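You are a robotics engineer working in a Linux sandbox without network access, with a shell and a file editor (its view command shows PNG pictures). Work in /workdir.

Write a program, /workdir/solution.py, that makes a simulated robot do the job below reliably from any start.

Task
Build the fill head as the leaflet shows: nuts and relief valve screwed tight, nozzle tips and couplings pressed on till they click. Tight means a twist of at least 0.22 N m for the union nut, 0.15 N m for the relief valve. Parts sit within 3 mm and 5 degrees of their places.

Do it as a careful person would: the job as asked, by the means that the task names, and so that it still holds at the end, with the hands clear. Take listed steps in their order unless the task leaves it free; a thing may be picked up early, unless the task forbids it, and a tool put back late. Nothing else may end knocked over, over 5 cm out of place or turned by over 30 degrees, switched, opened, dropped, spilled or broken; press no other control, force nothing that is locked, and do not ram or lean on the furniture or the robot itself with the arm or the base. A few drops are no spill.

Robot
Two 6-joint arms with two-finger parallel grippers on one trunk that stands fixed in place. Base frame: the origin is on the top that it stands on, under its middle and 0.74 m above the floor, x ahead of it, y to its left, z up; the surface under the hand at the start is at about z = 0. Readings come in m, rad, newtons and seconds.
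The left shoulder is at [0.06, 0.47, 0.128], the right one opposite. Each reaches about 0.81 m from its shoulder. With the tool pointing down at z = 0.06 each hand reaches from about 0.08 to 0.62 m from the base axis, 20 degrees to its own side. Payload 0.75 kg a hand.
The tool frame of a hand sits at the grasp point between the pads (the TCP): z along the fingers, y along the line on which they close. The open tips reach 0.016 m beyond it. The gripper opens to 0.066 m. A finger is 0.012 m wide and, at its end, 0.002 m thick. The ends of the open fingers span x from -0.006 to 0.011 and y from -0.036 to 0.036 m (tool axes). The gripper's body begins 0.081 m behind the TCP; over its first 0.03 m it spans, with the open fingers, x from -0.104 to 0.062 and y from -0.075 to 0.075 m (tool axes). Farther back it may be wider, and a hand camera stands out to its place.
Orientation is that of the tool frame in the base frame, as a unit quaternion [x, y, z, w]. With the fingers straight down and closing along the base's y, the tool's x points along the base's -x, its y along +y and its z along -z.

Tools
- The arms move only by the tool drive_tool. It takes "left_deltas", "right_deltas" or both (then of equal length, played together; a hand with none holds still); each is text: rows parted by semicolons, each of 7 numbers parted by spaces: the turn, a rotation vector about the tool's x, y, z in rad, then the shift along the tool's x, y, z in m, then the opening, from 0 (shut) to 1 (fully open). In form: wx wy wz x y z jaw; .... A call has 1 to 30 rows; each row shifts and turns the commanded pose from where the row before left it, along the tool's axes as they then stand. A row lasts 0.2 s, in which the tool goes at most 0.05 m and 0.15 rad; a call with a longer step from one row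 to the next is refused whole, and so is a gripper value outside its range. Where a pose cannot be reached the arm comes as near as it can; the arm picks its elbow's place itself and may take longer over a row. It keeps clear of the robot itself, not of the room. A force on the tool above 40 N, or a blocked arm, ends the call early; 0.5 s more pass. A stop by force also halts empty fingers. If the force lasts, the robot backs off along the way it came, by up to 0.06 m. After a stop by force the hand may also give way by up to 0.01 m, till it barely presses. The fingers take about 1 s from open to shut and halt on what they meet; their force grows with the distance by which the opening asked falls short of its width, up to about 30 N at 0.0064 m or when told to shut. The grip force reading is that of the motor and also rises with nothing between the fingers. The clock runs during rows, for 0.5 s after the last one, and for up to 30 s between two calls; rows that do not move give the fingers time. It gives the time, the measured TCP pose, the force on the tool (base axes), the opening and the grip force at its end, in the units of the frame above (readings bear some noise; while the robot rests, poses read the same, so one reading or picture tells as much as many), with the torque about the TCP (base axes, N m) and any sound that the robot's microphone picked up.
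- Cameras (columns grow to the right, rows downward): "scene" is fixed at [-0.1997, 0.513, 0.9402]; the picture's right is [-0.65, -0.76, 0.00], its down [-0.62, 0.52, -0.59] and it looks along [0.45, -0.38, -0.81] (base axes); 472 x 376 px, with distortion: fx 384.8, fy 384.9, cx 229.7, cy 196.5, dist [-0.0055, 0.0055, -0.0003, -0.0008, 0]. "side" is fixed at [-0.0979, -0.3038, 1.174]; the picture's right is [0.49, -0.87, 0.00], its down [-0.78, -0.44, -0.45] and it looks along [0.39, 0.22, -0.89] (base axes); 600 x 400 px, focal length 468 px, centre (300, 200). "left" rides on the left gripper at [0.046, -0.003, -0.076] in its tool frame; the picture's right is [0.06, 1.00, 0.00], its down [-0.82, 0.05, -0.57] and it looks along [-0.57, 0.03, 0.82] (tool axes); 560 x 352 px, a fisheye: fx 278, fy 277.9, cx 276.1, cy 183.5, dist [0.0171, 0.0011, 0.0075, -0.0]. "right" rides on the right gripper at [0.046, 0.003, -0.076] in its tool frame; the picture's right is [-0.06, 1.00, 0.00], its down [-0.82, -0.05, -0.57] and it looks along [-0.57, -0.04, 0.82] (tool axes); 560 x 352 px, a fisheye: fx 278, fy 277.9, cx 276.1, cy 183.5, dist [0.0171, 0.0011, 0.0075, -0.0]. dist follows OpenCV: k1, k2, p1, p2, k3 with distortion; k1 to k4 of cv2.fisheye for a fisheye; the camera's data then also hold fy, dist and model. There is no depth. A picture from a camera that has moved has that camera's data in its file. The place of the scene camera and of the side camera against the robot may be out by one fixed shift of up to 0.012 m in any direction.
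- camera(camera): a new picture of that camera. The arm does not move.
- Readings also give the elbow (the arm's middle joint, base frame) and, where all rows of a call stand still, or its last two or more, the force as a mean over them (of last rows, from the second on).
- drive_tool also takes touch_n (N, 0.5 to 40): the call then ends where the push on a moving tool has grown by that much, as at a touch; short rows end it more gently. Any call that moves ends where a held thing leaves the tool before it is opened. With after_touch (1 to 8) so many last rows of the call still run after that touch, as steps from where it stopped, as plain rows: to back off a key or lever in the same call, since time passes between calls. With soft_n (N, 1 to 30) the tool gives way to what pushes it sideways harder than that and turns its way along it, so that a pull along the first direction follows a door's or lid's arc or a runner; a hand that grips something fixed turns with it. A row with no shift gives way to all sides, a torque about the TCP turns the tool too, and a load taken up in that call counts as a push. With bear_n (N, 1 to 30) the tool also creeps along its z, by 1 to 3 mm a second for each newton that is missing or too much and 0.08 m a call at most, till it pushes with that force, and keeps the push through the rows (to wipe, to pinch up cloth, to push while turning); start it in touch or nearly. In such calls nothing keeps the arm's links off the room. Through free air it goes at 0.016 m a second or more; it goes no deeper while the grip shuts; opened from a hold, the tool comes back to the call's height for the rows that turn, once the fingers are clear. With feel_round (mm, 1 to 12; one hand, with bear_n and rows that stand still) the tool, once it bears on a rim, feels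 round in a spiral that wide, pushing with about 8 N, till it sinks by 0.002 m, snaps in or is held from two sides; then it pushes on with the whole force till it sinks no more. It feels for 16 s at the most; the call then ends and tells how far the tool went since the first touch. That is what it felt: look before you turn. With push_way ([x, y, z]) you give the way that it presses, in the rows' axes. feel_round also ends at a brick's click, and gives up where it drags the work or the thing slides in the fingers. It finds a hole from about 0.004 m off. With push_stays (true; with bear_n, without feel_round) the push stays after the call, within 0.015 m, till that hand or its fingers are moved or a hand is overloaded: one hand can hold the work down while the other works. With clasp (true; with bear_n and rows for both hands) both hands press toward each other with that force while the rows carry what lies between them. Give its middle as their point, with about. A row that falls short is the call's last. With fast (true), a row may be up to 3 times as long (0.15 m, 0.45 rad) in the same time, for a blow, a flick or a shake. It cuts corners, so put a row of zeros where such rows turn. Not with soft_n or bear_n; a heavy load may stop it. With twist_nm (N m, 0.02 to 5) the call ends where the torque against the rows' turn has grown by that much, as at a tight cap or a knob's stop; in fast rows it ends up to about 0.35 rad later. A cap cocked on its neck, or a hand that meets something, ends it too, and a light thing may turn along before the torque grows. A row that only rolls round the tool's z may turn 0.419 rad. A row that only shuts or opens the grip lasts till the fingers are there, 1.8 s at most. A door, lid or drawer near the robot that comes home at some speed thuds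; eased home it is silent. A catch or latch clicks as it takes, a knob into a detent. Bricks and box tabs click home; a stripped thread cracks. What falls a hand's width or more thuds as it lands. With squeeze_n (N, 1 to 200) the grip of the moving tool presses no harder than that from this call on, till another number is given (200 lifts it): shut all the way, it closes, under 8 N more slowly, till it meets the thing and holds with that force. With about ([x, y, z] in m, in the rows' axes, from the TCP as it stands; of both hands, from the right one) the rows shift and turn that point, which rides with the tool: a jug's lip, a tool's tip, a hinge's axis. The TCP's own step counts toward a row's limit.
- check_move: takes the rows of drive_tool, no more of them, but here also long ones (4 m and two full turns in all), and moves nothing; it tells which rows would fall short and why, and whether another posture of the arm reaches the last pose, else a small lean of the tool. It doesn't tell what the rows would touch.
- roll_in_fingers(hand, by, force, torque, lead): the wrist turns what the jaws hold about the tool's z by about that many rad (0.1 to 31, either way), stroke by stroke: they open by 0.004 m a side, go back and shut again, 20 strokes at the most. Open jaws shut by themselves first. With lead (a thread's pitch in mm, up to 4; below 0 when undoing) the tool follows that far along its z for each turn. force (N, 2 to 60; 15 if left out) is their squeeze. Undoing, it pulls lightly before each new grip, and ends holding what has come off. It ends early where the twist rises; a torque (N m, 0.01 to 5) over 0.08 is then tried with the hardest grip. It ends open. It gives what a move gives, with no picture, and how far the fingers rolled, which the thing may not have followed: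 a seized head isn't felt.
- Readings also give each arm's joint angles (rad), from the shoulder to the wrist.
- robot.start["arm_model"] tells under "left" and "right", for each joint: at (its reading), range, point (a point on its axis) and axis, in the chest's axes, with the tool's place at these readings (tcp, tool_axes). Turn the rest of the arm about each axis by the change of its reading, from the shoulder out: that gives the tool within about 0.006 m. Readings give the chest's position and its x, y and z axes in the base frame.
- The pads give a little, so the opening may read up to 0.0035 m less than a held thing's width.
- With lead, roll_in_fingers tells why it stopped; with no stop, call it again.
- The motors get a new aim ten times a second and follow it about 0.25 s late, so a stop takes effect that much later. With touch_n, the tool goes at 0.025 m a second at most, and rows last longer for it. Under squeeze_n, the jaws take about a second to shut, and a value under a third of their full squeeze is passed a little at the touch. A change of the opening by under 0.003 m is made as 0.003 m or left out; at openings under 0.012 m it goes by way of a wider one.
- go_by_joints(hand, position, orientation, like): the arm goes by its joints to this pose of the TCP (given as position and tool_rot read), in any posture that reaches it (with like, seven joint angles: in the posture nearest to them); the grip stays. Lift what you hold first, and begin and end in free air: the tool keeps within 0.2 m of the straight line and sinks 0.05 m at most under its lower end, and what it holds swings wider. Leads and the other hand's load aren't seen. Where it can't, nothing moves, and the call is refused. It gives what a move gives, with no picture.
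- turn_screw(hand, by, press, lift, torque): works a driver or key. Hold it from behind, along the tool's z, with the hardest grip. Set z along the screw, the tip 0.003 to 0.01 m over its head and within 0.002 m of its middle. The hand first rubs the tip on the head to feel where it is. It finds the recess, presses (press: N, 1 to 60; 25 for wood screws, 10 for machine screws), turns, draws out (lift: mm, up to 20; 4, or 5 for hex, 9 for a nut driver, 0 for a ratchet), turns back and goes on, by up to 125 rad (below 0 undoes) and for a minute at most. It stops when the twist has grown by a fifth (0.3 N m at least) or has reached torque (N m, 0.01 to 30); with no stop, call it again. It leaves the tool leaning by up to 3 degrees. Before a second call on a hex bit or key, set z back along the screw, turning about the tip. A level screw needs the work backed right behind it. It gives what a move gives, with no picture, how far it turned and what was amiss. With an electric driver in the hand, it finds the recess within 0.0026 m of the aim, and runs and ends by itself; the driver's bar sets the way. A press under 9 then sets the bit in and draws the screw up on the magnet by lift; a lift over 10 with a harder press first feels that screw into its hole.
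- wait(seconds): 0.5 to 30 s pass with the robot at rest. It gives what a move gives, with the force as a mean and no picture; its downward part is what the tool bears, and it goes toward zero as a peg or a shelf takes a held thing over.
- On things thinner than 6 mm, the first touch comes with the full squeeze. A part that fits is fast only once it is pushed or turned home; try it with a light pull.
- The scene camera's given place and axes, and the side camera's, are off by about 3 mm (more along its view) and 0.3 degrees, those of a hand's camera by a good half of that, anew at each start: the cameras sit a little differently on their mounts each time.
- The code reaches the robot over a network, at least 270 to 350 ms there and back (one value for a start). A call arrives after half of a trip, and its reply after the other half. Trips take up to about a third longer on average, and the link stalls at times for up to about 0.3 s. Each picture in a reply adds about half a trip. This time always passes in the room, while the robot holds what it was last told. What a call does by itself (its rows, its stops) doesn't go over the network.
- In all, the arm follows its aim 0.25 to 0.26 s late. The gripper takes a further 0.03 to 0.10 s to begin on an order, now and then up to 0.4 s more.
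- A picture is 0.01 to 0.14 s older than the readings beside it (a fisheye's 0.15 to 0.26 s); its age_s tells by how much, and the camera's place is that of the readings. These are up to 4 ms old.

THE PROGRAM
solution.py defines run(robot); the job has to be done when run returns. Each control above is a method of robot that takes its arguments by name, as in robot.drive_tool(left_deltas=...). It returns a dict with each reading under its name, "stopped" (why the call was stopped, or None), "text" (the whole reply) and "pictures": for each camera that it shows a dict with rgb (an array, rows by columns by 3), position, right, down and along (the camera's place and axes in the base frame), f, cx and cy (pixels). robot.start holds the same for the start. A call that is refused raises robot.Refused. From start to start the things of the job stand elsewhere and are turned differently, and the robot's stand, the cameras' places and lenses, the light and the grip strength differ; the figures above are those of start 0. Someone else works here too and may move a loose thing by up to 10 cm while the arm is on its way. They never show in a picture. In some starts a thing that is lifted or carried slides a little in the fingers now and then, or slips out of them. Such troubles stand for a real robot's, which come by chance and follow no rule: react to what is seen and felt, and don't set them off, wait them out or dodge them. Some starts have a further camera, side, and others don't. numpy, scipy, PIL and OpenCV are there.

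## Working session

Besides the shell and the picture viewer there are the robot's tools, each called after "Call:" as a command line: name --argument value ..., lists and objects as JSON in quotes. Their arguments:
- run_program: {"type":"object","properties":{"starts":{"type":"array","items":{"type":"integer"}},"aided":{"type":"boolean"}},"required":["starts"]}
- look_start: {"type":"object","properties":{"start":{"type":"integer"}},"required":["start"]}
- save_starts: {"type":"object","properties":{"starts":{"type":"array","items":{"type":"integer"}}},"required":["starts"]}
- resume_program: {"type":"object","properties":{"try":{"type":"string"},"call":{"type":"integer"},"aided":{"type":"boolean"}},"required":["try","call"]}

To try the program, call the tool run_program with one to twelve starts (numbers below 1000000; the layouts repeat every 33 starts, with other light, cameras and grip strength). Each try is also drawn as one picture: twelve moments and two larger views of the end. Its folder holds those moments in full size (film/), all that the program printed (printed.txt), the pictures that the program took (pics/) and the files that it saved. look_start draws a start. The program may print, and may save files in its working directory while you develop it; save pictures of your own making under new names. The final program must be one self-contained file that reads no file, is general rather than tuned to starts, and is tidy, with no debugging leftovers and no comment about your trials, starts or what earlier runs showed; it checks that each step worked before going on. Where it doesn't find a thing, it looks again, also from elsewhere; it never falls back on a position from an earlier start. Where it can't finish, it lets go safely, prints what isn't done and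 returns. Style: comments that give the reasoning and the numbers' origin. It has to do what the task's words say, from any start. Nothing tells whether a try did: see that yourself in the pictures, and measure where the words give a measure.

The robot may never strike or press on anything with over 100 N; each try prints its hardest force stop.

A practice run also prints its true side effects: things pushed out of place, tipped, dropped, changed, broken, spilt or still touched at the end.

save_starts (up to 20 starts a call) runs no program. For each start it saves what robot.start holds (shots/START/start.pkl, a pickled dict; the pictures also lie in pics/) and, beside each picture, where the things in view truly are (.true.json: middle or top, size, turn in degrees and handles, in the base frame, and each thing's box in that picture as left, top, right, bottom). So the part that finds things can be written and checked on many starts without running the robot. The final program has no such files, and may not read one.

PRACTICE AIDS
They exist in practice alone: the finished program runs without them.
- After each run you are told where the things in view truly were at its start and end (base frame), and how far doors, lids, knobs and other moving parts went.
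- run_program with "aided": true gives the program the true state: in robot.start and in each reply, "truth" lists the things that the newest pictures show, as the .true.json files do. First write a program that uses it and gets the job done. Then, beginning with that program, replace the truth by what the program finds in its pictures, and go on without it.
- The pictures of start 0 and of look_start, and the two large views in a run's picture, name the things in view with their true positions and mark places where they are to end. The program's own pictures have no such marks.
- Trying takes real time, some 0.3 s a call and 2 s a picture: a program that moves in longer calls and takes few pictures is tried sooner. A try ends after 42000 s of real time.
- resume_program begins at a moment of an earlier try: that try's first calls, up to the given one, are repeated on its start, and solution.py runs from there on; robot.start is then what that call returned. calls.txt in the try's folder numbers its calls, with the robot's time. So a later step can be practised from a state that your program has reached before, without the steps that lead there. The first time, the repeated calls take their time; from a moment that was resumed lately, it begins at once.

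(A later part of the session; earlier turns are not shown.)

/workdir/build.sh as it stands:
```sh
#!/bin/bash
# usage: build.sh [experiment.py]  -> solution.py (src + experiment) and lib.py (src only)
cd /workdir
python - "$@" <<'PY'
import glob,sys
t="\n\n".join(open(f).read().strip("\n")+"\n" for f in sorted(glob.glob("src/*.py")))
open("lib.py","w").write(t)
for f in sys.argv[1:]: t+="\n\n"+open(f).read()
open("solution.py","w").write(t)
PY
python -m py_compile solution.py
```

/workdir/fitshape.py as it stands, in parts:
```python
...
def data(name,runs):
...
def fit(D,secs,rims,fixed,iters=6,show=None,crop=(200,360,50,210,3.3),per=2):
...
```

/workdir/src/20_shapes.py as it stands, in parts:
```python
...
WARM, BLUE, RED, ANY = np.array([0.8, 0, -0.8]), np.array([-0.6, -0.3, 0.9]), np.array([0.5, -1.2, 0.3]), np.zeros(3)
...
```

```bash
cd /workdir && cat x_dev.py x_h.py x_base.py x_e.py off.py sv.py dv.py; ls runs | tr '\n' ' '
```

```text
import pickle, time, os, glob, traceback
np.set_printoptions(linewidth=200, suppress=True, precision=1)
LOG, MOVES, TR = [], [], open('trace.txt', 'w', buffering=1)
def tr(*a): print(*a, file=TR)
def keep(view, arm, tag, **more):
    LOG.append(dict(tag=tag, side=arm.side, png=cv2.imencode('.png', view.rgb.astype(np.uint8))[1], pose=view.pose, mount=view.mount,
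                    width=arm.width, focal=view.focal, centre=view.centre, bend=view.bend, q=arm.q, n=arm.robot.n, tint=getattr(arm, 'table_tint', None),
                    kind=arm.held and arm.held.shape.name, grip=getattr(arm, 'grip', None), fits=[], **more))
    view.entry = LOG[-1]; view.index = len(LOG) - 1
class Proxy:
    def __init__(self, robot, n=0): self.r, self.n, self.start, self.Refused = robot, n, robot.start, robot.Refused
    def __getattr__(self, name):
        f = getattr(self.r, name)
        def call(**k):
            self.n += 1
            return f(**k)
        return call
def checkpoint(cell, tag):
    names = {id(v): k for k, v in globals().items() if isinstance(v, (type, Turned, Box, Hull)) or type(v).__name__ == 'Kind'}
    class P(pickle.Pickler):
        def persistent_id(self, o): return 'ROBOT' if isinstance(o, Proxy) else names.get(id(o))
    with open('ck_%04d_%s.pkl' % (cell.robot.n, tag), 'wb') as f: P(f).dump(cell)
    tr('=== checkpoint', cell.robot.n, tag)
def restore(robot, run, n):
    robot.n = n
    class U(pickle.Unpickler):
        def persistent_load(self, k): return robot if k == 'ROBOT' else globals()[k]
    return U(open(glob.glob('/workdir/runs/%s/ck_%04d_*' % (run, n))[0], 'rb')).load()
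def dump(cell):
    pickle.dump(dict(log=LOG, manifold=cell.manifold, moves=MOVES), open('log.pkl', 'wb'))
def extra(r):
    return ' '.join(l for l in r['text'].split('\n') if not l.startswith(('t:', 'left_', 'right_', 'chest', 'left joints', 'right joints')))[:300]
_send = Arm.send
def _logged_send(self, commands, **k):
    q0, c0 = self.q, self.command; ok = _send(self, commands, **k); t = self.tool()[:3, 3]
    MOVES.append(dict(side=self.side, q0=q0, c0=c0, q=self.q, c=self.command, aim=self.aim, d=self.direction, n=self.robot.n, F=self.force, w=self.width, ok=ok))
    tr('  %d %.0fs %s' % (self.robot.n, self.reply['t'], self.side[0]), np.round(t * 1e3).astype(int), 'off', (t - self.tool(self.aim)[:3, 3]) * 1e3, 'w%.1f g%.0f F' % (self.width * 1e3, self.grip_force), np.round(self.force).astype(int), 'Mz %.2f' % self.reply[self.side + '_moment'][2], extra(self.reply))
    return ok
Arm.send = _logged_send
_look = Arm.look
def _logged_look(self):
    v = _look(self); keep(v, self, ''); return v
Arm.look = _logged_look
_fit = Fit.__init__
def _logged_fit(self, view, *a, **k):
    _fit(self, view, *a, **k)
    import sys; who = sys._getframe(1).f_code.co_name
    if hasattr(view, 'entry'):
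        view.entry['fits'].append((who, getattr(self, 'samples', None), self.guess, self.pose))
        d = view.pose[:3, :3] @ (self.pose - self.guess)[:3]
        tr('    v%d %s n%d sh%.2f q%.2f' % (view.index, who, self.matched, self.share, self.quality), 'd', d[:, 3] * 1e3, 'ax', np.degrees(d[:, 2]))
Fit.__init__ = _logged_fit
def steps(cell, arm, hold, hs, stop=0.012, **k):
    for h in hs:
        ok = cell.glide(arm, cell.over(arm, hold, h * MM), step=5 * MM, free=False, **k); tr('step', h, 'height %.1f' % (cell.height(arm, hold) * 1e3))
        if not ok or cell.height(arm, hold) - h * MM > stop: break
def observe(cell, arm, p, az, tilt, d):
    cell.travel(arm, cell.viewpoint(arm, p, az, tilt, d)); return cell.sight_manifold(arm)
def xmove(cell, part, goal, entry, leans=None):
    a, b = Station(cell, part, part.pose, 0.04), Station(cell, part, goal, entry + 0.02)
    pairs = [(t, g) for arm in cell.arms for lean in (LEANS if leans is None else np.radians(leans)) if (t := a.hold(arm, lean)) and (g := b.hold(arm, lean))]
    take, give = min(pairs, key=lambda p: p[0].cost + p[1].cost); arm = take.arm
    tr('MOVE', part.shape.name, arm.side, 'lean %.0f' % np.degrees(np.arctan2(take.grip[0, 2], -take.grip[2, 2])), take.cost, give.cost, 'q', np.round(arm.joints_for(give.tool), 2).tolist())
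    cell.take(part, take, 0.04)
    cell.go_to(arm, cell.over(arm, give, entry + 0.02)); cell.hover(arm, give, entry + 0.005)
    return arm, give
def xtable(cell, part, rest, yaw, at, leans=None):
    pose = part.shape.resting(np.radians(rest), np.radians(yaw), np.array(at))
    arm, give = xmove(cell, part, pose, 0, leans); steps(cell, arm, give, [1, -2]); cell.let_go(arm, 0.04); part.pose, part.state = pose, 'loose'
    tr('left', refine(part, part.middle(), part.shape.edges, [cell.sight_manifold(arm)], cell.bodies(), 4 * MM, 0.1))
def run(robot):
    robot = Proxy(robot); cell = Hands(robot); L, R = cell.arms
    try:
        for arm in cell.arms: arm.synchronise()
        cell.park(R)
        for arm in cell.arms:
            cell.calibrate(arm); cell.park(arm)
        cell.survey(); checkpoint(cell, 'survey'); print(robot.n, cell.manifold[:3, 3] * 1e3)
        for i, p in enumerate(cell.parts): print(i, p.shape.name, p.middle() * 1e3, round(np.degrees(heading(p.pose[:3, 2]))), round(getattr(p, 'clarity', 0), 2), round(p.shade, 2))
    finally:
        dump(cell)
def run(robot):
    robot = Proxy(robot); cell = restore(robot, '011_start0', 108); L, R = cell.arms; M = cell.manifold; P = cell.parts
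    Hands.sight_held = lambda self, arm, view, **k: None
    def study(part, leans, arm, over):
        for lean in leans:
            LOG and LOG[-1].update()
            hold = Station(cell, part, part.pose, 0.04).hold(arm, np.radians(lean))
            if hold is None: tr('no hold', lean); continue
            pose = part.pose
            try: cell.take(part, hold, 0.04)
            except Trouble as t: tr('TROUBLE', t); arm.set_jaw(0.06); cell.glide(arm, shifted(hold.tool, 0.04 * Z)); continue
            LOG[-1]['tag'] = '%s %d' % (part.shape.name, lean); pose = part.pose; tool = shifted(arm.tool(arm.aim), -0.04 * Z)
            if over is not None and abs(lean) < 70:
                give = Station(cell, part, shifted(M, over), 0.01).hold(arm, np.radians(lean))
                if give: cell.go_to(arm, give.tool); cell.sight_manifold(arm); LOG[-1]['tag'] = 'over'; cell.go_to(arm, shifted(tool, 0.04 * Z))
            cell.glide(arm, shifted(tool, 0.004 * Z)); cell.glide(arm, tool, free=False); arm.look(); LOG[-1]['tag'] = 'down'; cell.let_go(arm, 0.04); part.pose, part.state = pose, 'loose'
    try:
        study(P[15], (0, -12, -25), L, PORT_PLACES[0] + 0.12 * Z)
        study(P[11], (0, -25, 25), R, PORT_PLACES[2] + 0.12 * Z)
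        study(P[16], (90, 62, 45, -52), R, PORT_PLACES[2] + 0.12 * Z)
        study(P[12], (90, 62, 52), R, GAS_PLACE + 0.025 * Z)
    except Exception: traceback.print_exc()
    finally: dump(cell)
# offline: restore a checkpoint without a robot
from dv import *
import lib,glob
class Dummy: n=0
def load(run,n=None):
    class U(pickle.Unpickler):
        def persistent_load(self,k): return Dummy() if k=='ROBOT' else getattr(lib,k)
        def find_class(self,m,k): return getattr(lib,k) if m in('<run_path>','__main__') else super().find_class(m,k)
    f=sorted(glob.glob('runs/%s/ck_%s*'%(run,'' if n is None else '%04d'%n)))[-1 if n is None else 0]
    return U(open(f,'rb')).load()
def sh(c,st):
    t=time.time(); o=[]
    for arm in c.arms:
        o.append(arm.side[0]+': '+' '.join('%d(%.1f,az%d)'%(round(np.degrees(l)),h.cost,np.degrees(heading(h.tool[:3,2]+1e-3*-h.tool[:3,0]))) for l in sorted(LEANS) if (h:=st.hold(arm,l))))
    print('   ',*o,'%.1fs'%(time.time()-t))
# usage: sv.py run "indices" "(x0,x1,y0,y1,k)" [who] -> v/m.png of the logged views
from dv import *
L=pickle.load(open('runs/'+sys.argv[1]+'/log.pkl','rb'))['log']; idx=eval(sys.argv[2]) if len(sys.argv)>2 else range(len(L))
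x0,x1,y0,y1,k=eval(sys.argv[3]) if len(sys.argv)>3 else (80,480,0,260,1); ims=[]; who=sys.argv[4] if len(sys.argv)>4 else ''
for i in idx:
    e=L[i]; im=cv2.resize(cv2.imdecode(e['png'],1),None,fx=k,fy=k,interpolation=cv2.INTER_CUBIC)
    for w,S,*_ in e.get('fits',[]):
        if S is not None and who in w: dots(im,S[S[:,2]>0,:2],(0,255,0),0+(k>1.6),k); dots(im,S[S[:,2]==0,:2],(255,0,0),0+(k>1.6),k)
    im=np.ascontiguousarray(im[int(y0*k):int(y1*k),int(x0*k):int(x1*k)]); cv2.putText(im,'%d %s'%(i,e['tag']),(3,14),0,.5,(255,255,0),1); ims.append(im)
util.save('m',util.grid(ims,min(len(ims),max(1,1650//ims[0].shape[1]))))
from lib import *
import pickle,util,time,sys
np.set_printoptions(linewidth=200,suppress=True,precision=2)
def mkview(e):
    rgb=cv2.imdecode(e['png'],1)
    v=View(dict(rgb=rgb,f=e['focal'][0],fy=e['focal'][1],cx=e['centre'][0],cy=e['centre'][1],dist=e['bend'][:-1][::-1]),e['pose'],e['mount'],e['width'],e.get('tint'))
    v.e=e; return v
def dots(im,uv,c,r=0,k=1):
    for p in uv:
        p=(int(round((p[0]+.5)*k-.5)),int(round((p[1]+.5)*k-.5))); cv2.circle(im,p,r,c,-1)
    return im
def rect(v,o,ex,ey,xr,yr,k=6,ticks=True):
    """picture resampled on the plane o+x*ex+y*ey (mm ranges), k px/mm, y up"""
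    x,y=np.meshgrid(np.arange(xr[0],xr[1],1/k),np.arange(yr[1],yr[0],-1/k))
    uv=v.pixels(o+(x[...,None]*ex+y[...,None]*ey)*1e-3).astype(np.float32)
    im=np.clip(cv2.remap(v.rgb,uv,None,cv2.INTER_CUBIC),0,255).astype(np.uint8)
    if ticks:
        for a in range(-200,200,5):
            for b in range(-200,200,5):
                u,w=int((a-xr[0])*k),int((yr[1]-b)*k)
                if 0<=u<im.shape[1]-1 and 0<=w<im.shape[0]-1: im[w:w+2,u:u+2]=(255,0,255) if a%10 or b%10 else (255,255,0) if a and b else (255,0,0)
    return im
003_start0 004_start0 004_start4 005_start0 005_start33 005_start66 006_start0 007_start0 008_start0 008_start1 008_start2 008_start3 009_start0 009_start1 009_start2 009_start3 010_start0 011_start0 012_start0 013_start0 014_start0 015_start0 016_start0 017_start0 018_start0 019_start0 020_start0 
```

View /workdir/start0/pics/000_side.png

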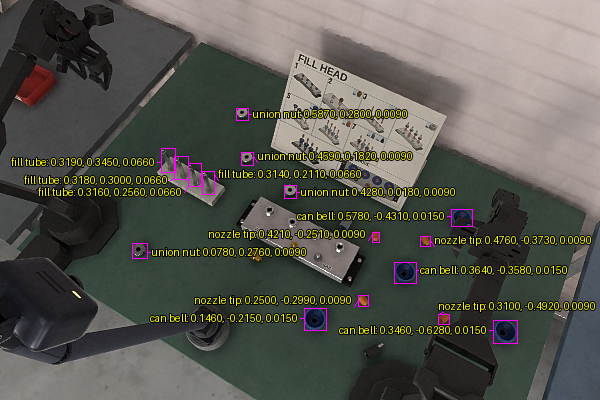

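```bash
cd /workdir && ls -la v/ | head -80; cat shots/0/pics/*side*.true.json | head -c 1500; ls shots/0 shots/0/pics
```

```text
total 15356
drwxr-xr-x 2 agent agent    4096 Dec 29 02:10 .
drwxr-xr-x 9 agent agent    4096 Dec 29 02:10 ..
-rw-r--r-- 1 agent agent 1516441 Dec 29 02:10 m.png
-rw-r--r-- 1 agent agent  952708 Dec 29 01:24 m1.png
-rw-r--r-- 1 agent agent 1892060 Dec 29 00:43 m2.png
-rw-r--r-- 1 agent agent 1434815 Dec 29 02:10 m_bell.png
-rw-r--r-- 1 agent agent 1392024 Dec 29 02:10 m_coupling.png
-rw-r--r-- 1 agent agent 1535563 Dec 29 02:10 m_nut.png
-rw-r--r-- 1 agent agent 1719762 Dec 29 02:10 m_tip.png
-rw-r--r-- 1 agent agent 1839928 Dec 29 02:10 m_valve.png
-rw-r--r-- 1 agent agent 1348202 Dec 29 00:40 scene0.png
-rw-r--r-- 1 agent agent 2065703 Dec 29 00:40 side0.png
{"time_s": 0.0, "things": [{"name": "fill tube", "centre": [0.319, 0.345, 0.066], "size": [0.021, 0.021, 0.112], "yaw": -92.0, "tilt": 0, "foot_top_z": [0.01, 0.122], "box": [161, 148, 175, 172]}, {"name": "can bell", "centre": [0.364, -0.358, 0.015], "size": [0.052, 0.052, 0.03], "yaw": 137.0, "tilt": 0, "foot_top_z": [0.0, 0.03], "box": [394, 262, 416, 283]}, {"name": "fill tube", "centre": [0.318, 0.3, 0.066], "size": [0.021, 0.021, 0.112], "yaw": -92.0, "tilt": 0, "foot_top_z": [0.01, 0.122], "box": [174, 156, 188, 179]}, {"name": "can bell", "centre": [0.578, -0.431, 0.015], "size": [0.052, 0.052, 0.03], "yaw": -54.0, "tilt": 0, "foot_top_z": [0.0, 0.03], "box": [451, 209, 472, 226]}, {"name": "fill tube", "centre": [0.316, 0.256, 0.066], "size": [0.021, 0.021, 0.112], "yaw": -92.0, "tilt": 0, "foot_top_z": [0.01, 0.122], "box": [188, 163, 201, 186]}, {"name": "can bell", "centre": [0.346, -0.628, 0.015], "size": [0.052, 0.052, 0.03], "yaw": -25.0, "tilt": 0, "foot_top_z": [0.0, 0.03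], "box": [493, 320, 517, 343]}, {"name": "fill tube", "centre": [0.314, 0.211, 0.066], "size": [0.021, 0.021, 0.112], "yaw": -92.0, "tilt": 0, "foot_top_z": [0.01, 0.122], "box": [202, 171, 214, 194]}, {"name": "can bell", "centre": [0.146, -0.215, 0.015], "size": [0.052, 0.052, 0.03], "yaw": 42.0, "tilt": 0, "foot_top_z": [0.0, 0.03], "box": [304, 308, 326, 330]}, {"name": "union nut", "centre": [0.078, 0.276, 0.009], "size": [0.034, 0.034, 0.018], "yaw": -59.0, "tilt": 0, "foot_top_z": [0.shots/0:
pics
start.pkl

shots/0/pics:
000_left.json
000_left.png
000_left.true.json
000_right.json
000_right.png
000_right.true.json
000_scene.json
000_scene.png
000_scene.true.json
000_side.json
000_side.png
000_side.true.json
```

```bash
cd /workdir && cat fitshape.py; cat util.py | head -40
```

```text
from dv import *
# a look = list of sections (profile, colour, show outline) and rims (r,z,colour)
def edges_of(secs,rims,eye):
    S=[Turned(p,c) for p,c,_ in secs]; out=[]
    for i,s in enumerate(S):
        if secs[i][2]:
            e=s.outline(eye,1.5*MM); out.append((e,('s',i)))
    for j,(r,z,c) in enumerate(rims):
        out.append((circle_edge(z*MM*Z,r*MM,c,max(12,int(4*r))),('r',j)))
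    E=[];ids=[]
    for e,t in out:
        p=e[:,:3]+unit(eye-e[:,:3])*0.6*MM; hid=np.zeros(len(e),bool)
        for i,s in enumerate(S):
            if t!=('s',i): hid|=s.blocks(eye,p,-0.1*MM if t[0]=='r' else 0.05*MM)
        E.append(e[~hid]); ids+= [t]*int((~hid).sum())
    return np.vstack(E),ids
def data(name,runs):
    D=[]
    for run in runs:
        L=pickle.load(open('runs/'+run+'/log.pkl','rb'))['log']; g=None
        for i,e in enumerate(L):
            if e['kind']==name:
                if g is None: g=dict(views=[],prior=e['grip'],pose=e['grip'],w=e['width']); D.append(g)
                g['views'].append(mkview(e))
            else: g=None
    return D
def fit(D,secs,rims,fixed,iters=6,show=None,crop=(200,360,50,210,3.3),per=2):
    secs=[[np.array(p,float),c,o] for p,c,o in secs]; rims=[list(r) for r in rims]
    base=np.cumsum([0]+[len(s[0]) for s in secs]); NP=2*(base[-1]+len(rims))
    def get(): return np.r_[np.concatenate([s[0].ravel() for s in secs]),np.array([r[:2] for r in rims]).ravel()]
    x0=get()
    for it in range(iters):
        N=NP+6*len(D); H=np.zeros((N,N)); b=np.zeros(N); ims=[]; stat={}
        for k,g in enumerate(D):
            fingers=[Body(h,frame()) for h in hand_hulls(round(g['w']/MM)+2)[:2]]
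            for v in g['views'][:per]:
                P=invert(v.mount)@g['pose']; eye=invert(P)[:3,3]; E,ids=edges_of(secs,rims,eye)
                et=apply(g['pose'],eye); pt=apply(g['pose'],E[:,:3]); pt=pt+unit(et-pt)*MM
                ok=~(fingers[0].blocks(et,pt,.3*MM)|fingers[1].blocks(et,pt,.3*MM))&v.shows(v.project(apply(P,E[:,:3])),v.lit); E=E[ok]; ids=[t for t,o in zip(ids,ok) if o]
                f=Fit.__new__(Fit); f.view,f.mask,f.edges_from=v,v.lit,lambda e:E
                E,uv,n,sl=f.in_view(P); off,step=f.search(uv,n,E[:,9:],[5,4,3,2,2,2,2,2][it])
                w=np.clip(step/4-1,0,1)/(1+(off/[3,2,1.2,.8,.6,.6,.6,.6][it])**2)**2/.4**2
                J=np.zeros((len(E),N)); J[:,NP+6*k:NP+6*k+6]=sl
                r=norm(E[:,:2]); rad=np.c_[E[:,:2]/r[:,None],0*r]; dr=(sl[:,3:]*rad).sum(1)*MM; dz=sl[:,5]*MM
                for m,t in enumerate(ids):
                    if t[0]=='r': a=2*(base[-1]+t[1]); J[m,a:a+2]=dr[m],dz[m]; key=t
                    else:
                        p=secs[t[1]][0]; q=np.array([r[m],E[m,2]])/MM; d=p[1:]-p[:-1]; s=np.clip(((q-p[:-1])*d).sum(1)/(d*d).sum(1),0,1); j=norm(p[:-1]+s[:,None]*d-q).argmin()
                        a=2*(base[t[1]]+j); J[m,a:a+4]=np.r_[(1-s[j])*np.array([dr[m],dz[m]]),s[j]*np.array([dr[m],dz[m]])]; key=(t[1],round(j+s[j]) if min(s[j],1-s[j])<.02 else j+.5)
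                    stat.setdefault(str(key),[]).append((abs(off[m])<.8 and step[m]>5,step[m]))
                H+=J.T@(J*w[:,None]); b+=J.T@(w*off)
                if it==iters-1:
                    x0_,x1_,y0_,y1_,K=crop; im=cv2.resize(np.clip(255*(v.rgb/255)**.75,0,255).astype(np.uint8),None,fx=K,fy=K,interpolation=cv2.INTER_CUBIC); good=(abs(off)<.8)&(step>5)
                    dots(im,uv[good],(0,255,0),1,K); dots(im,uv[~good],(255,0,255),1,K); ims.append(im[int(y0_*K):int(y1_*K),int(x0_*K):int(x1_*K)])
            sl_=slice(NP+6*k,NP+6*k+6); c=carry_over(invert(g['prior'])@frame(at=PAD)); Pi=np.linalg.inv(c@spread(.015,.03,.015,1.2*MM,.4*MM,1.2*MM)@c.T)
            H[sl_,sl_]+=Pi; b[sl_]-=Pi@to_twist(invert(g['prior'])@g['pose'])
        sig=np.full(NP,.5); sig[list(fixed)]=.005; H[:NP,:NP]+=np.diag(sig**-2); b[:NP]-=(get()-x0)/sig**2
        dx=np.linalg.solve(H,b); x=get()+dx[:NP]*(it>0)
        if it==0: dx[NP:]=np.linalg.solve(H[NP:,NP:],b[NP:])
        for i,s in enumerate(secs): s[0]=x[2*base[i]:2*base[i+1]].reshape(-1,2)
        for j,r in enumerate(rims): r[:2]=x[2*(base[-1]+j):][:2]
        for k,g in enumerate(D): g['pose']=g['pose']@from_twist(dx[NP+6*k:NP+6*k+6])
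    for s in secs: print(np.round(s[0],2).tolist())
    print('rims',[np.round(r[:2],2).tolist() for r in rims]); print({k:'%d %.2f %.0f'%(len(v),np.mean([a for a,_ in v]),np.median([a for _,a in v])) for k,v in sorted(stat.items())})
    for g in D:
        pad=apply(invert(g['prior']),PAD); print(' pad shift',(apply(g['pose'],pad)-PAD)*1e3,'turn',np.degrees(to_twist(g['pose']@invert(g['prior']))[:3]))
    util.save('m',util.grid(ims[:9],3)); return secs,rims
if __name__=='__main__':
    k=sys.argv[1]
    if k=='valve': fit(data('relief valve',['018_start0','019_start0']),[([(9.3,0),(9.3,14)],WARM,1),([(13,14),(13,27.4)],WARM,1),([(6,28.1),(6,33),(4.3,35)],RED,1)],[(12.5,28,ANY)],[1,4,6,7],per=3)
    if k=='nut': fit(data('union nut',['020_start0']),[([(16.3,0),(17,1),(17,17),(16.3,18)],ANY,0)],[(16.5,18,BRIGHT),(6.6,18,-BRIGHT)],[9,11])
    if k=='tip': fit(data('nozzle tip',['020_start0']),[([(9,0),(9,16.3),(4.2,24)],WARM,1)],[(2.1,24.1,-BRIGHT)],[0,1,2],crop=(220,340,70,190,4.4))
    if k=='bell': fit(data('can bell',['020_start0']),[([(16,0),(16,9),(26,20),(26,30)],BLUE,1)],[(23,30.05,DARK)],[1,4,6],crop=(180,380,40,230,2.6))
    if k=='coupling': fit(data('coupling',['020_start0']),[([(13,0),(13,16)],ANY,1),([(11,16),(11,30),(8,33)],ANY,1),([(4.3,33.1),(3.3,38),(4.3,38.1),(3.3,43),(4.3,43.1),(3.3,48)],ANY,1)],[(3.3,48.05,ANY),(11,30,ANY)],[1,0],crop=(190,370,20,200,2.9))
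import numpy as np, cv2, pickle, json, os, glob
def load(s): return pickle.load(open(f'/workdir/shots/{s}/start.pkl','rb'))
def truth(s):
    return json.load(open(f'/workdir/shots/{s}/pics/000_scene.true.json'))['things']
def project(p, P):
    P=np.asarray(P,float); sh=P.shape[:-1]; P=P.reshape(-1,3)
    R=np.array([p['right'],p['down'],p['along']],float)
    c=(P-np.array(p['position']))@R.T
    m=p.get('model'); fy=p.get('fy',p['f'])
    if m=='fisheye':
        r=np.hypot(c[:,0],c[:,1])+1e-12; th=np.arctan2(r,c[:,2]); k=p['dist']
        d=th*(1+k[0]*th**2+k[1]*th**4+k[2]*th**6+k[3]*th**8)
        x=c[:,0]/r*d; y=c[:,1]/r*d
    else:
        x=c[:,0]/c[:,2]; y=c[:,1]/c[:,2]
        if m=='radial':
            k1,k2,p1,p2,k3=p['dist']; r2=x*x+y*y; g=1+k1*r2+k2*r2**2+k3*r2**3
            x,y=x*g+2*p1*x*y+p2*(r2+2*x*x), y*g+p1*(r2+2*y*y)+2*p2*x*y
    return np.stack([p['f']*x+p['cx'], fy*y+p['cy']],-1).reshape(sh+(2,))
def topdown(p,z=0.0,x=(-0.1,0.8),y=(-0.8,0.7),res=0.003):
    xs=np.arange(x[1],x[0],-res); ys=np.arange(y[1],y[0],-res)
    X,Y=np.meshgrid(xs,ys,indexing='ij')
    uv=project(p,np.stack([X,Y,X*0+z],-1)).astype(np.float32)
    return cv2.remap(p['rgb'],uv[...,0],uv[...,1],cv2.INTER_CUBIC)
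def grid(ims,n):
    h=max(i.shape[0] for i in ims); w=max(i.shape[1] for i in ims)
    ims=[cv2.copyMakeBorder(i,0,h-i.shape[0],0,w-i.shape[1],cv2.BORDER_CONSTANT) for i in ims]
    ims=list(ims)+[np.zeros_like(ims[0])]*((-len(ims))%n)
    return np.vstack([np.hstack(ims[i:i+n]) for i in range(0,len(ims),n)])
def save(name,rgb): cv2.imwrite('/workdir/v/'+name+'.png',np.ascontiguousarray(rgb[...,::-1]))
```

View /workdir/v/m_valve.png

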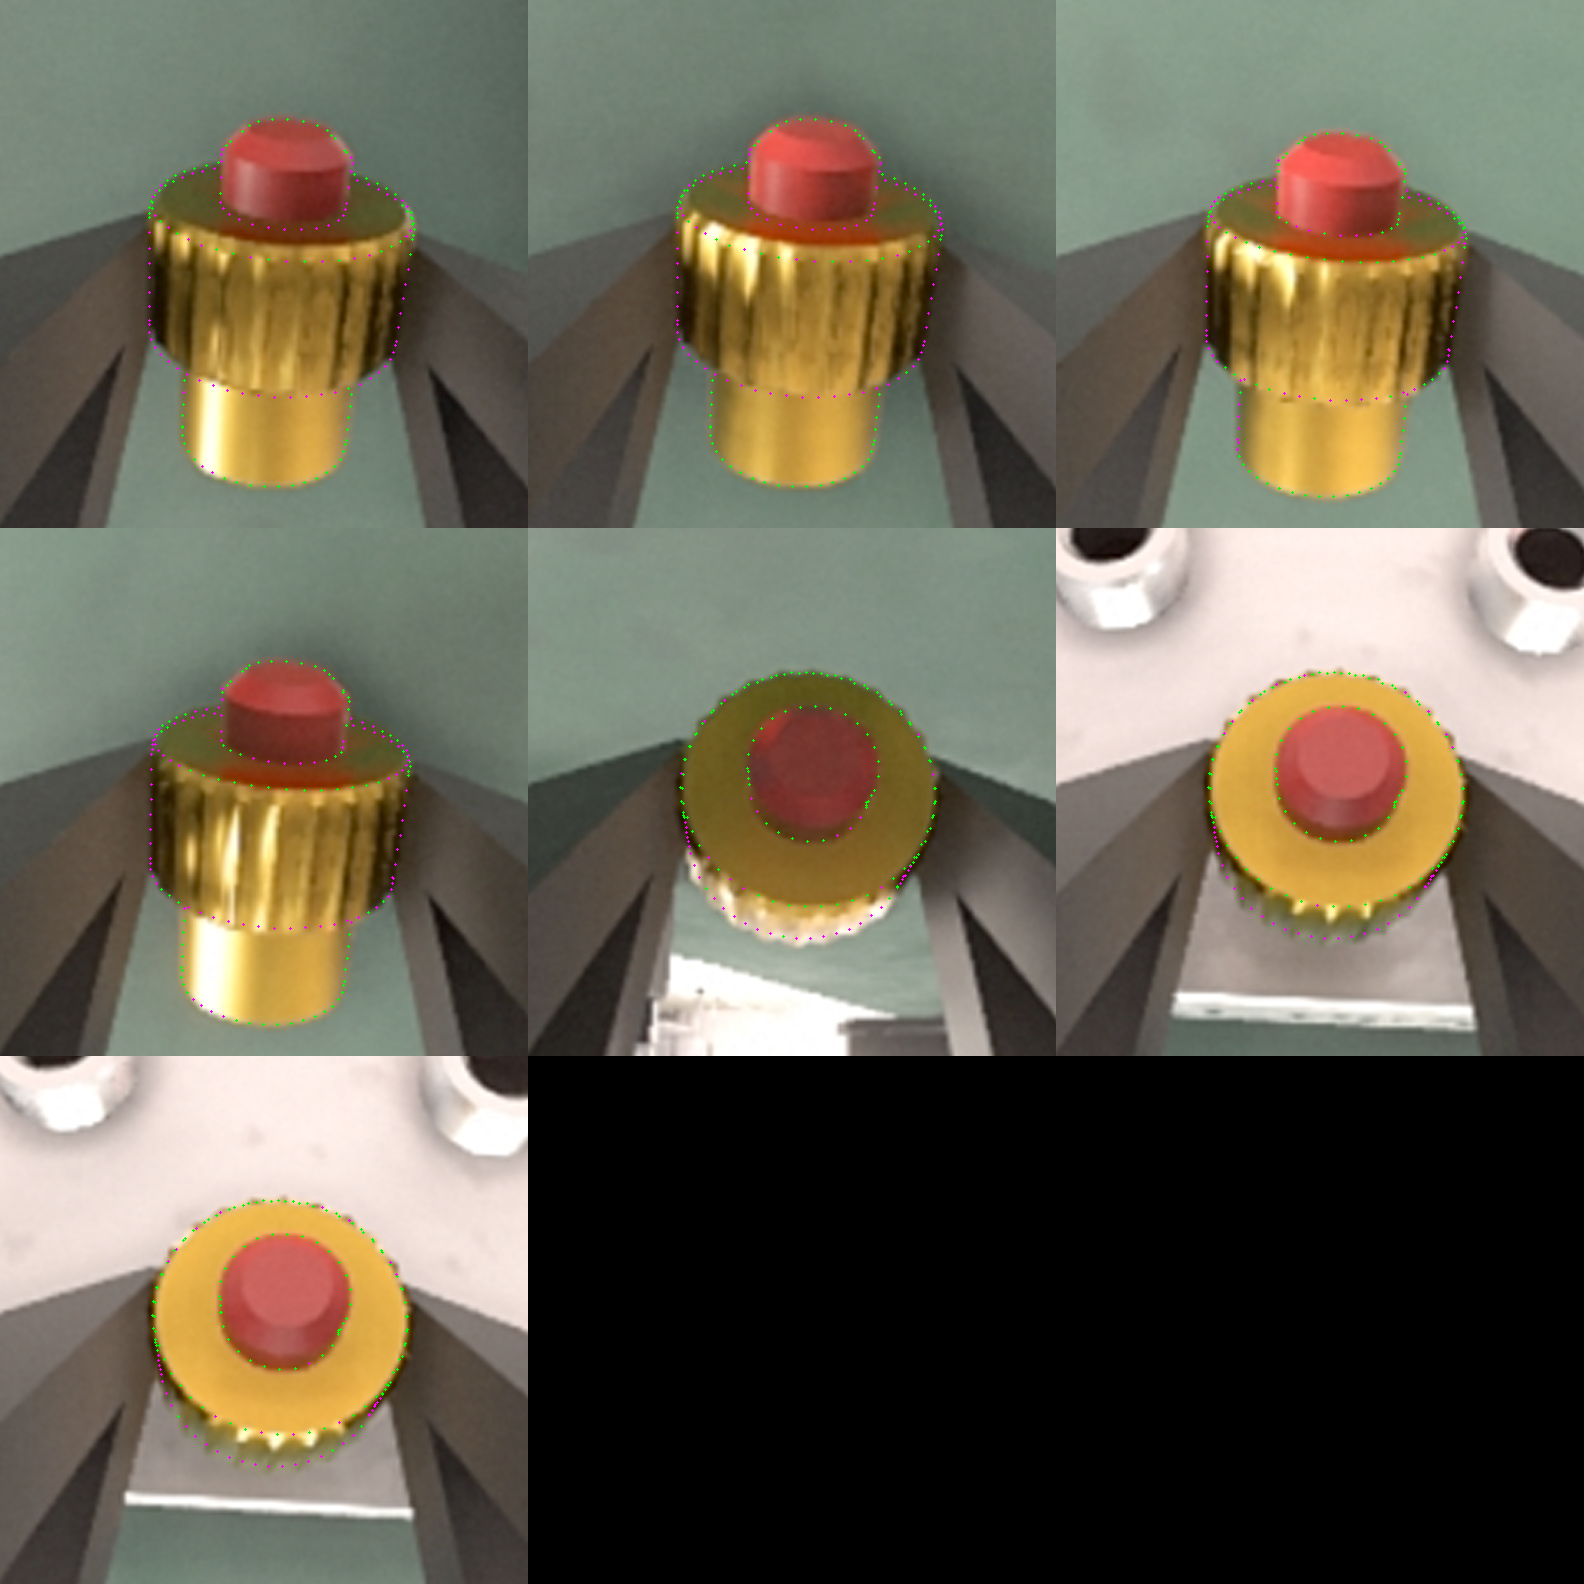

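```bash
cd /workdir && ./build.sh x_dev.py x_h.py x_e.py && cat > t8.py <<'E'
from fitshape import *
fit(data('relief valve',['018_start0','019_start0']),[([(9,0),(9,14)],WARM,1),([(13,14),(13,27.4)],WARM,0),([(6,28.6),(6,33),(4.3,35)],RED,1)],[(12.2,28.5,ANY)],[1,4,5,6,7],per=3,iters=8)
E
python t8.py
```

```text
[[9.16, -0.0], [9.19, 14.0]]
[[13.0, 14.0], [13.0, 27.4]]
[[5.82, 28.39], [5.93, 33.31], [3.97, 35.59]]
rims [[12.01, 28.58]]
{"('r', 0)": '304 0.90 24', '(0, 0)': '80 0.93 28', '(0, np.float64(0.5))': '40 0.97 17', '(2, 0)': '88 0.73 8', '(2, 1)': '68 1.00 25', '(2, 2)': '34 0.97 20', '(2, np.float64(0.5))': '42 1.00 16', '(2, np.float64(1.5))': '16 1.00 22'}
 pad shift [0.92 0.02 0.01] turn [0.   0.12 0.01]
 pad shift [ 0.31  0.04 -0.2 ] turn [0.   0.16 0.04]
 pad shift [ 0.14 -0.03 -0.5 ] turn [-0.23  0.38 -0.23]
```

View /workdir/v/m.png

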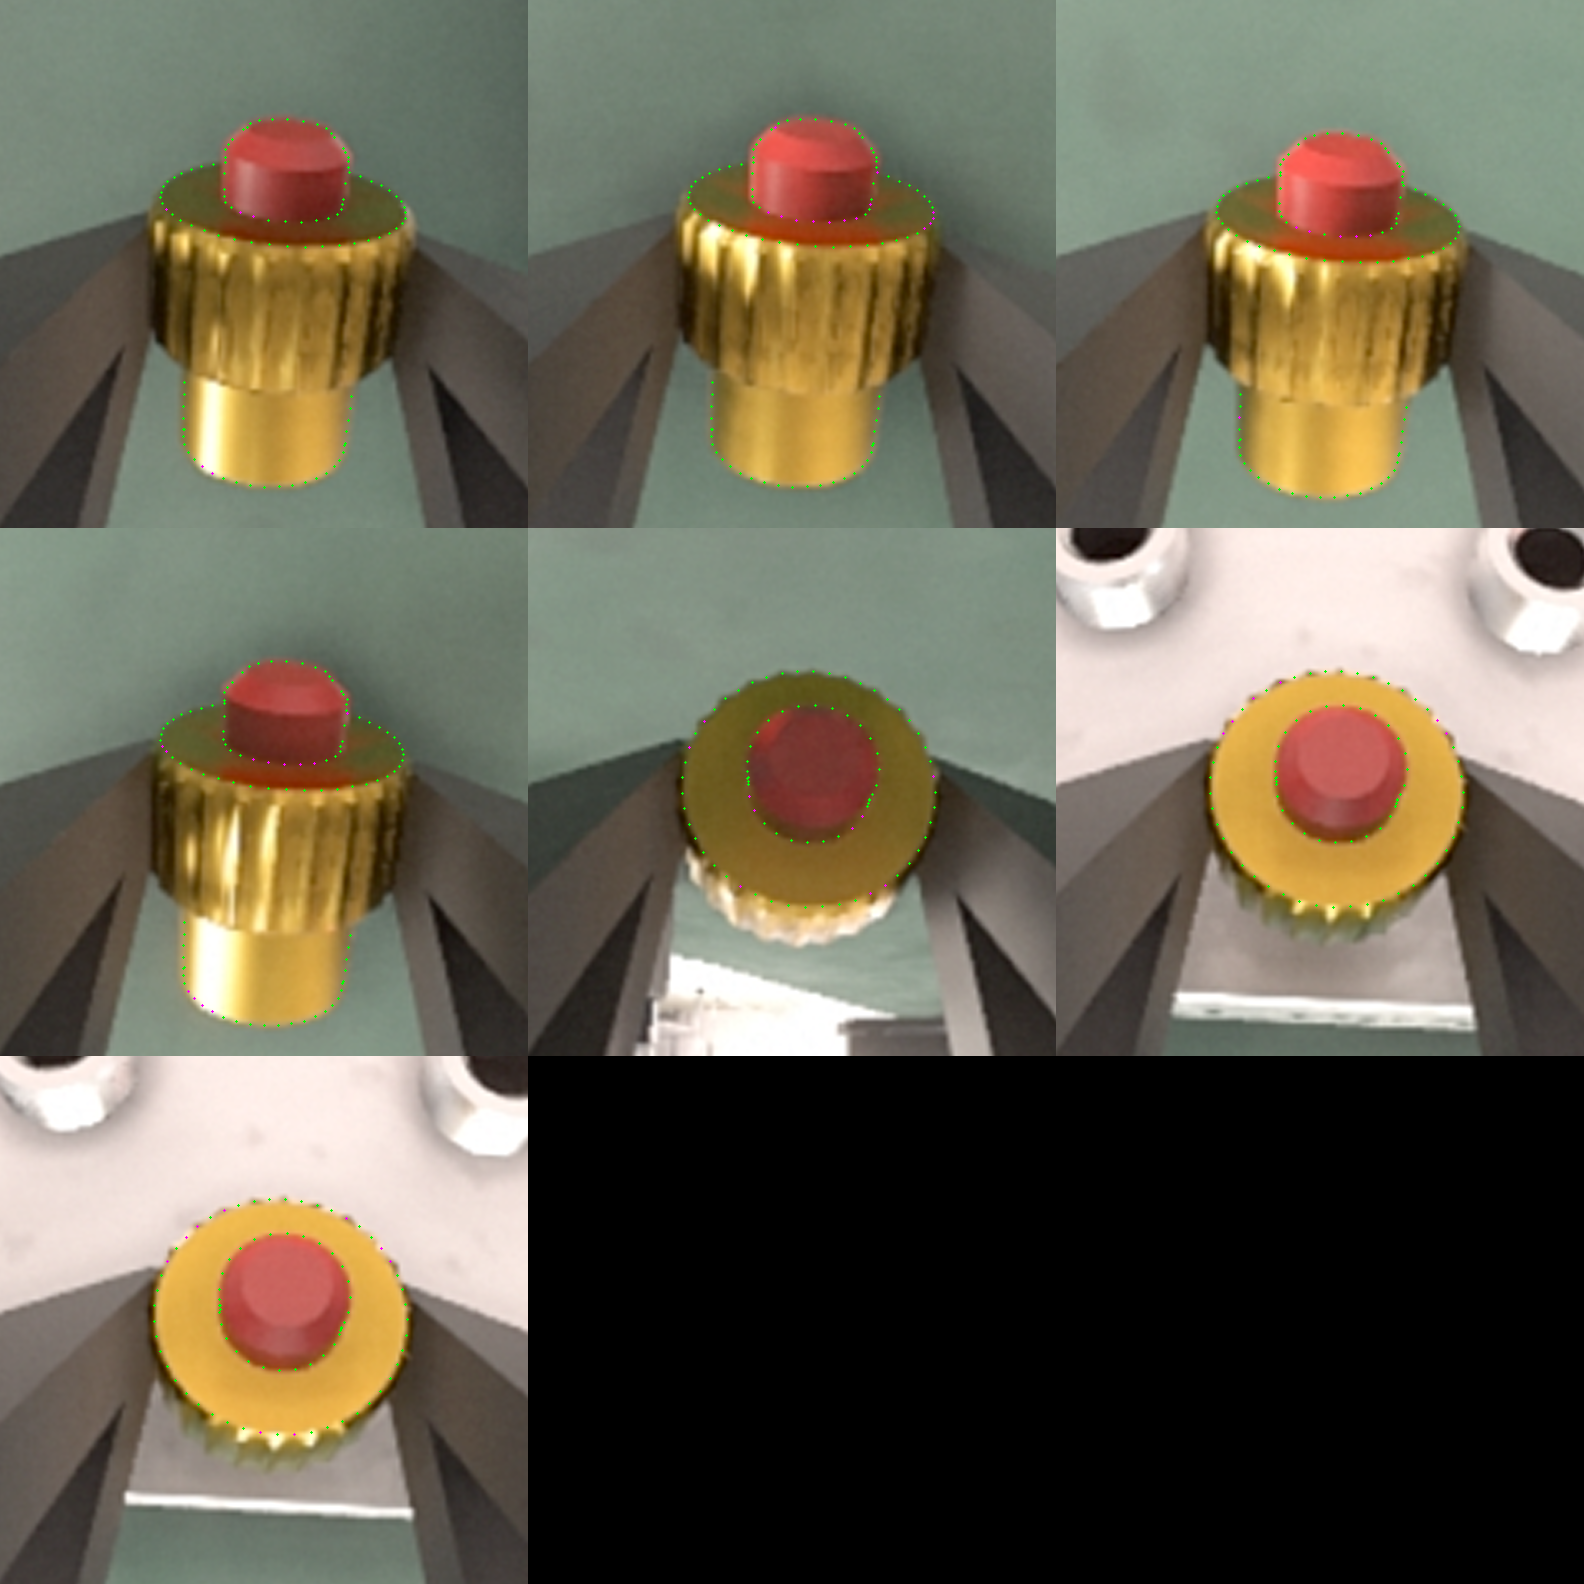

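```bash
cd /workdir && cat > t8.py <<'E'
from fitshape import *
fit(data('coupling',['020_start0']),[([(12.5,0),(12.5,16)],ANY,1),([(10.7,16),(10.7,30),(8,32.5)],ANY,1),([(4.3,32.6),(3.2,37.5),(4.3,37.6),(3.2,42.5),(4.3,42.6),(3.2,47.5)],ANY,1)],[(3.2,47.55,ANY),(10.7,30,ANY)],[1,0,2],crop=(190,370,20,200,2.9),iters=8)
E
python t8.py
```

```text
[[12.5, -0.0], [12.5, 16.26]]
[[11.03, 16.56], [10.96, 29.88], [8.22, 32.76]]
[[4.64, 33.11], [2.73, 37.77], [4.59, 38.03], [3.14, 42.97], [4.59, 42.99], [3.36, 47.88]]
rims [[3.45, 47.83], [10.96, 29.88]]
{"('r', 0)": '68 0.74 29', "('r', 1)": '186 0.73 12', '(0, 0)': '152 0.78 15', '(0, 1)': '68 0.79 9', '(0, np.float64(0.5))': '120 0.44 6', '(1, 0)': '138 0.67 9', '(1, 1)': '92 0.79 13', '(1, 2)': '30 0.73 12', '(1, np.float64(0.5))': '96 0.86 17', '(1, np.float64(1.5))': '16 0.88 17', '(2, 0)': '72 0.71 11', '(2, 2)': '40 0.68 20', '(2, 3)': '2 1.00 32', '(2, 4)': '40 0.62 17', '(2, 5)': '46 0.67 21', '(2, np.float64(0.5))': '16 0.44 29', '(2, np.float64(1.5))': '8 0.88 27', '(2, np.float64(2.5))': '24 0.42 23', '(2, np.float64(4.5))': '36 0.28 19'}
 pad shift [-0.12 -0.23 -1.66] turn [ 0.   -5.19 -0.28]
 pad shift [-1.83 -0.17  1.01] turn [-0.5  -4.34 -0.94]
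 pad shift [-1.19 -0.15  2.49] turn [-0.63 -3.35 -0.79]
```

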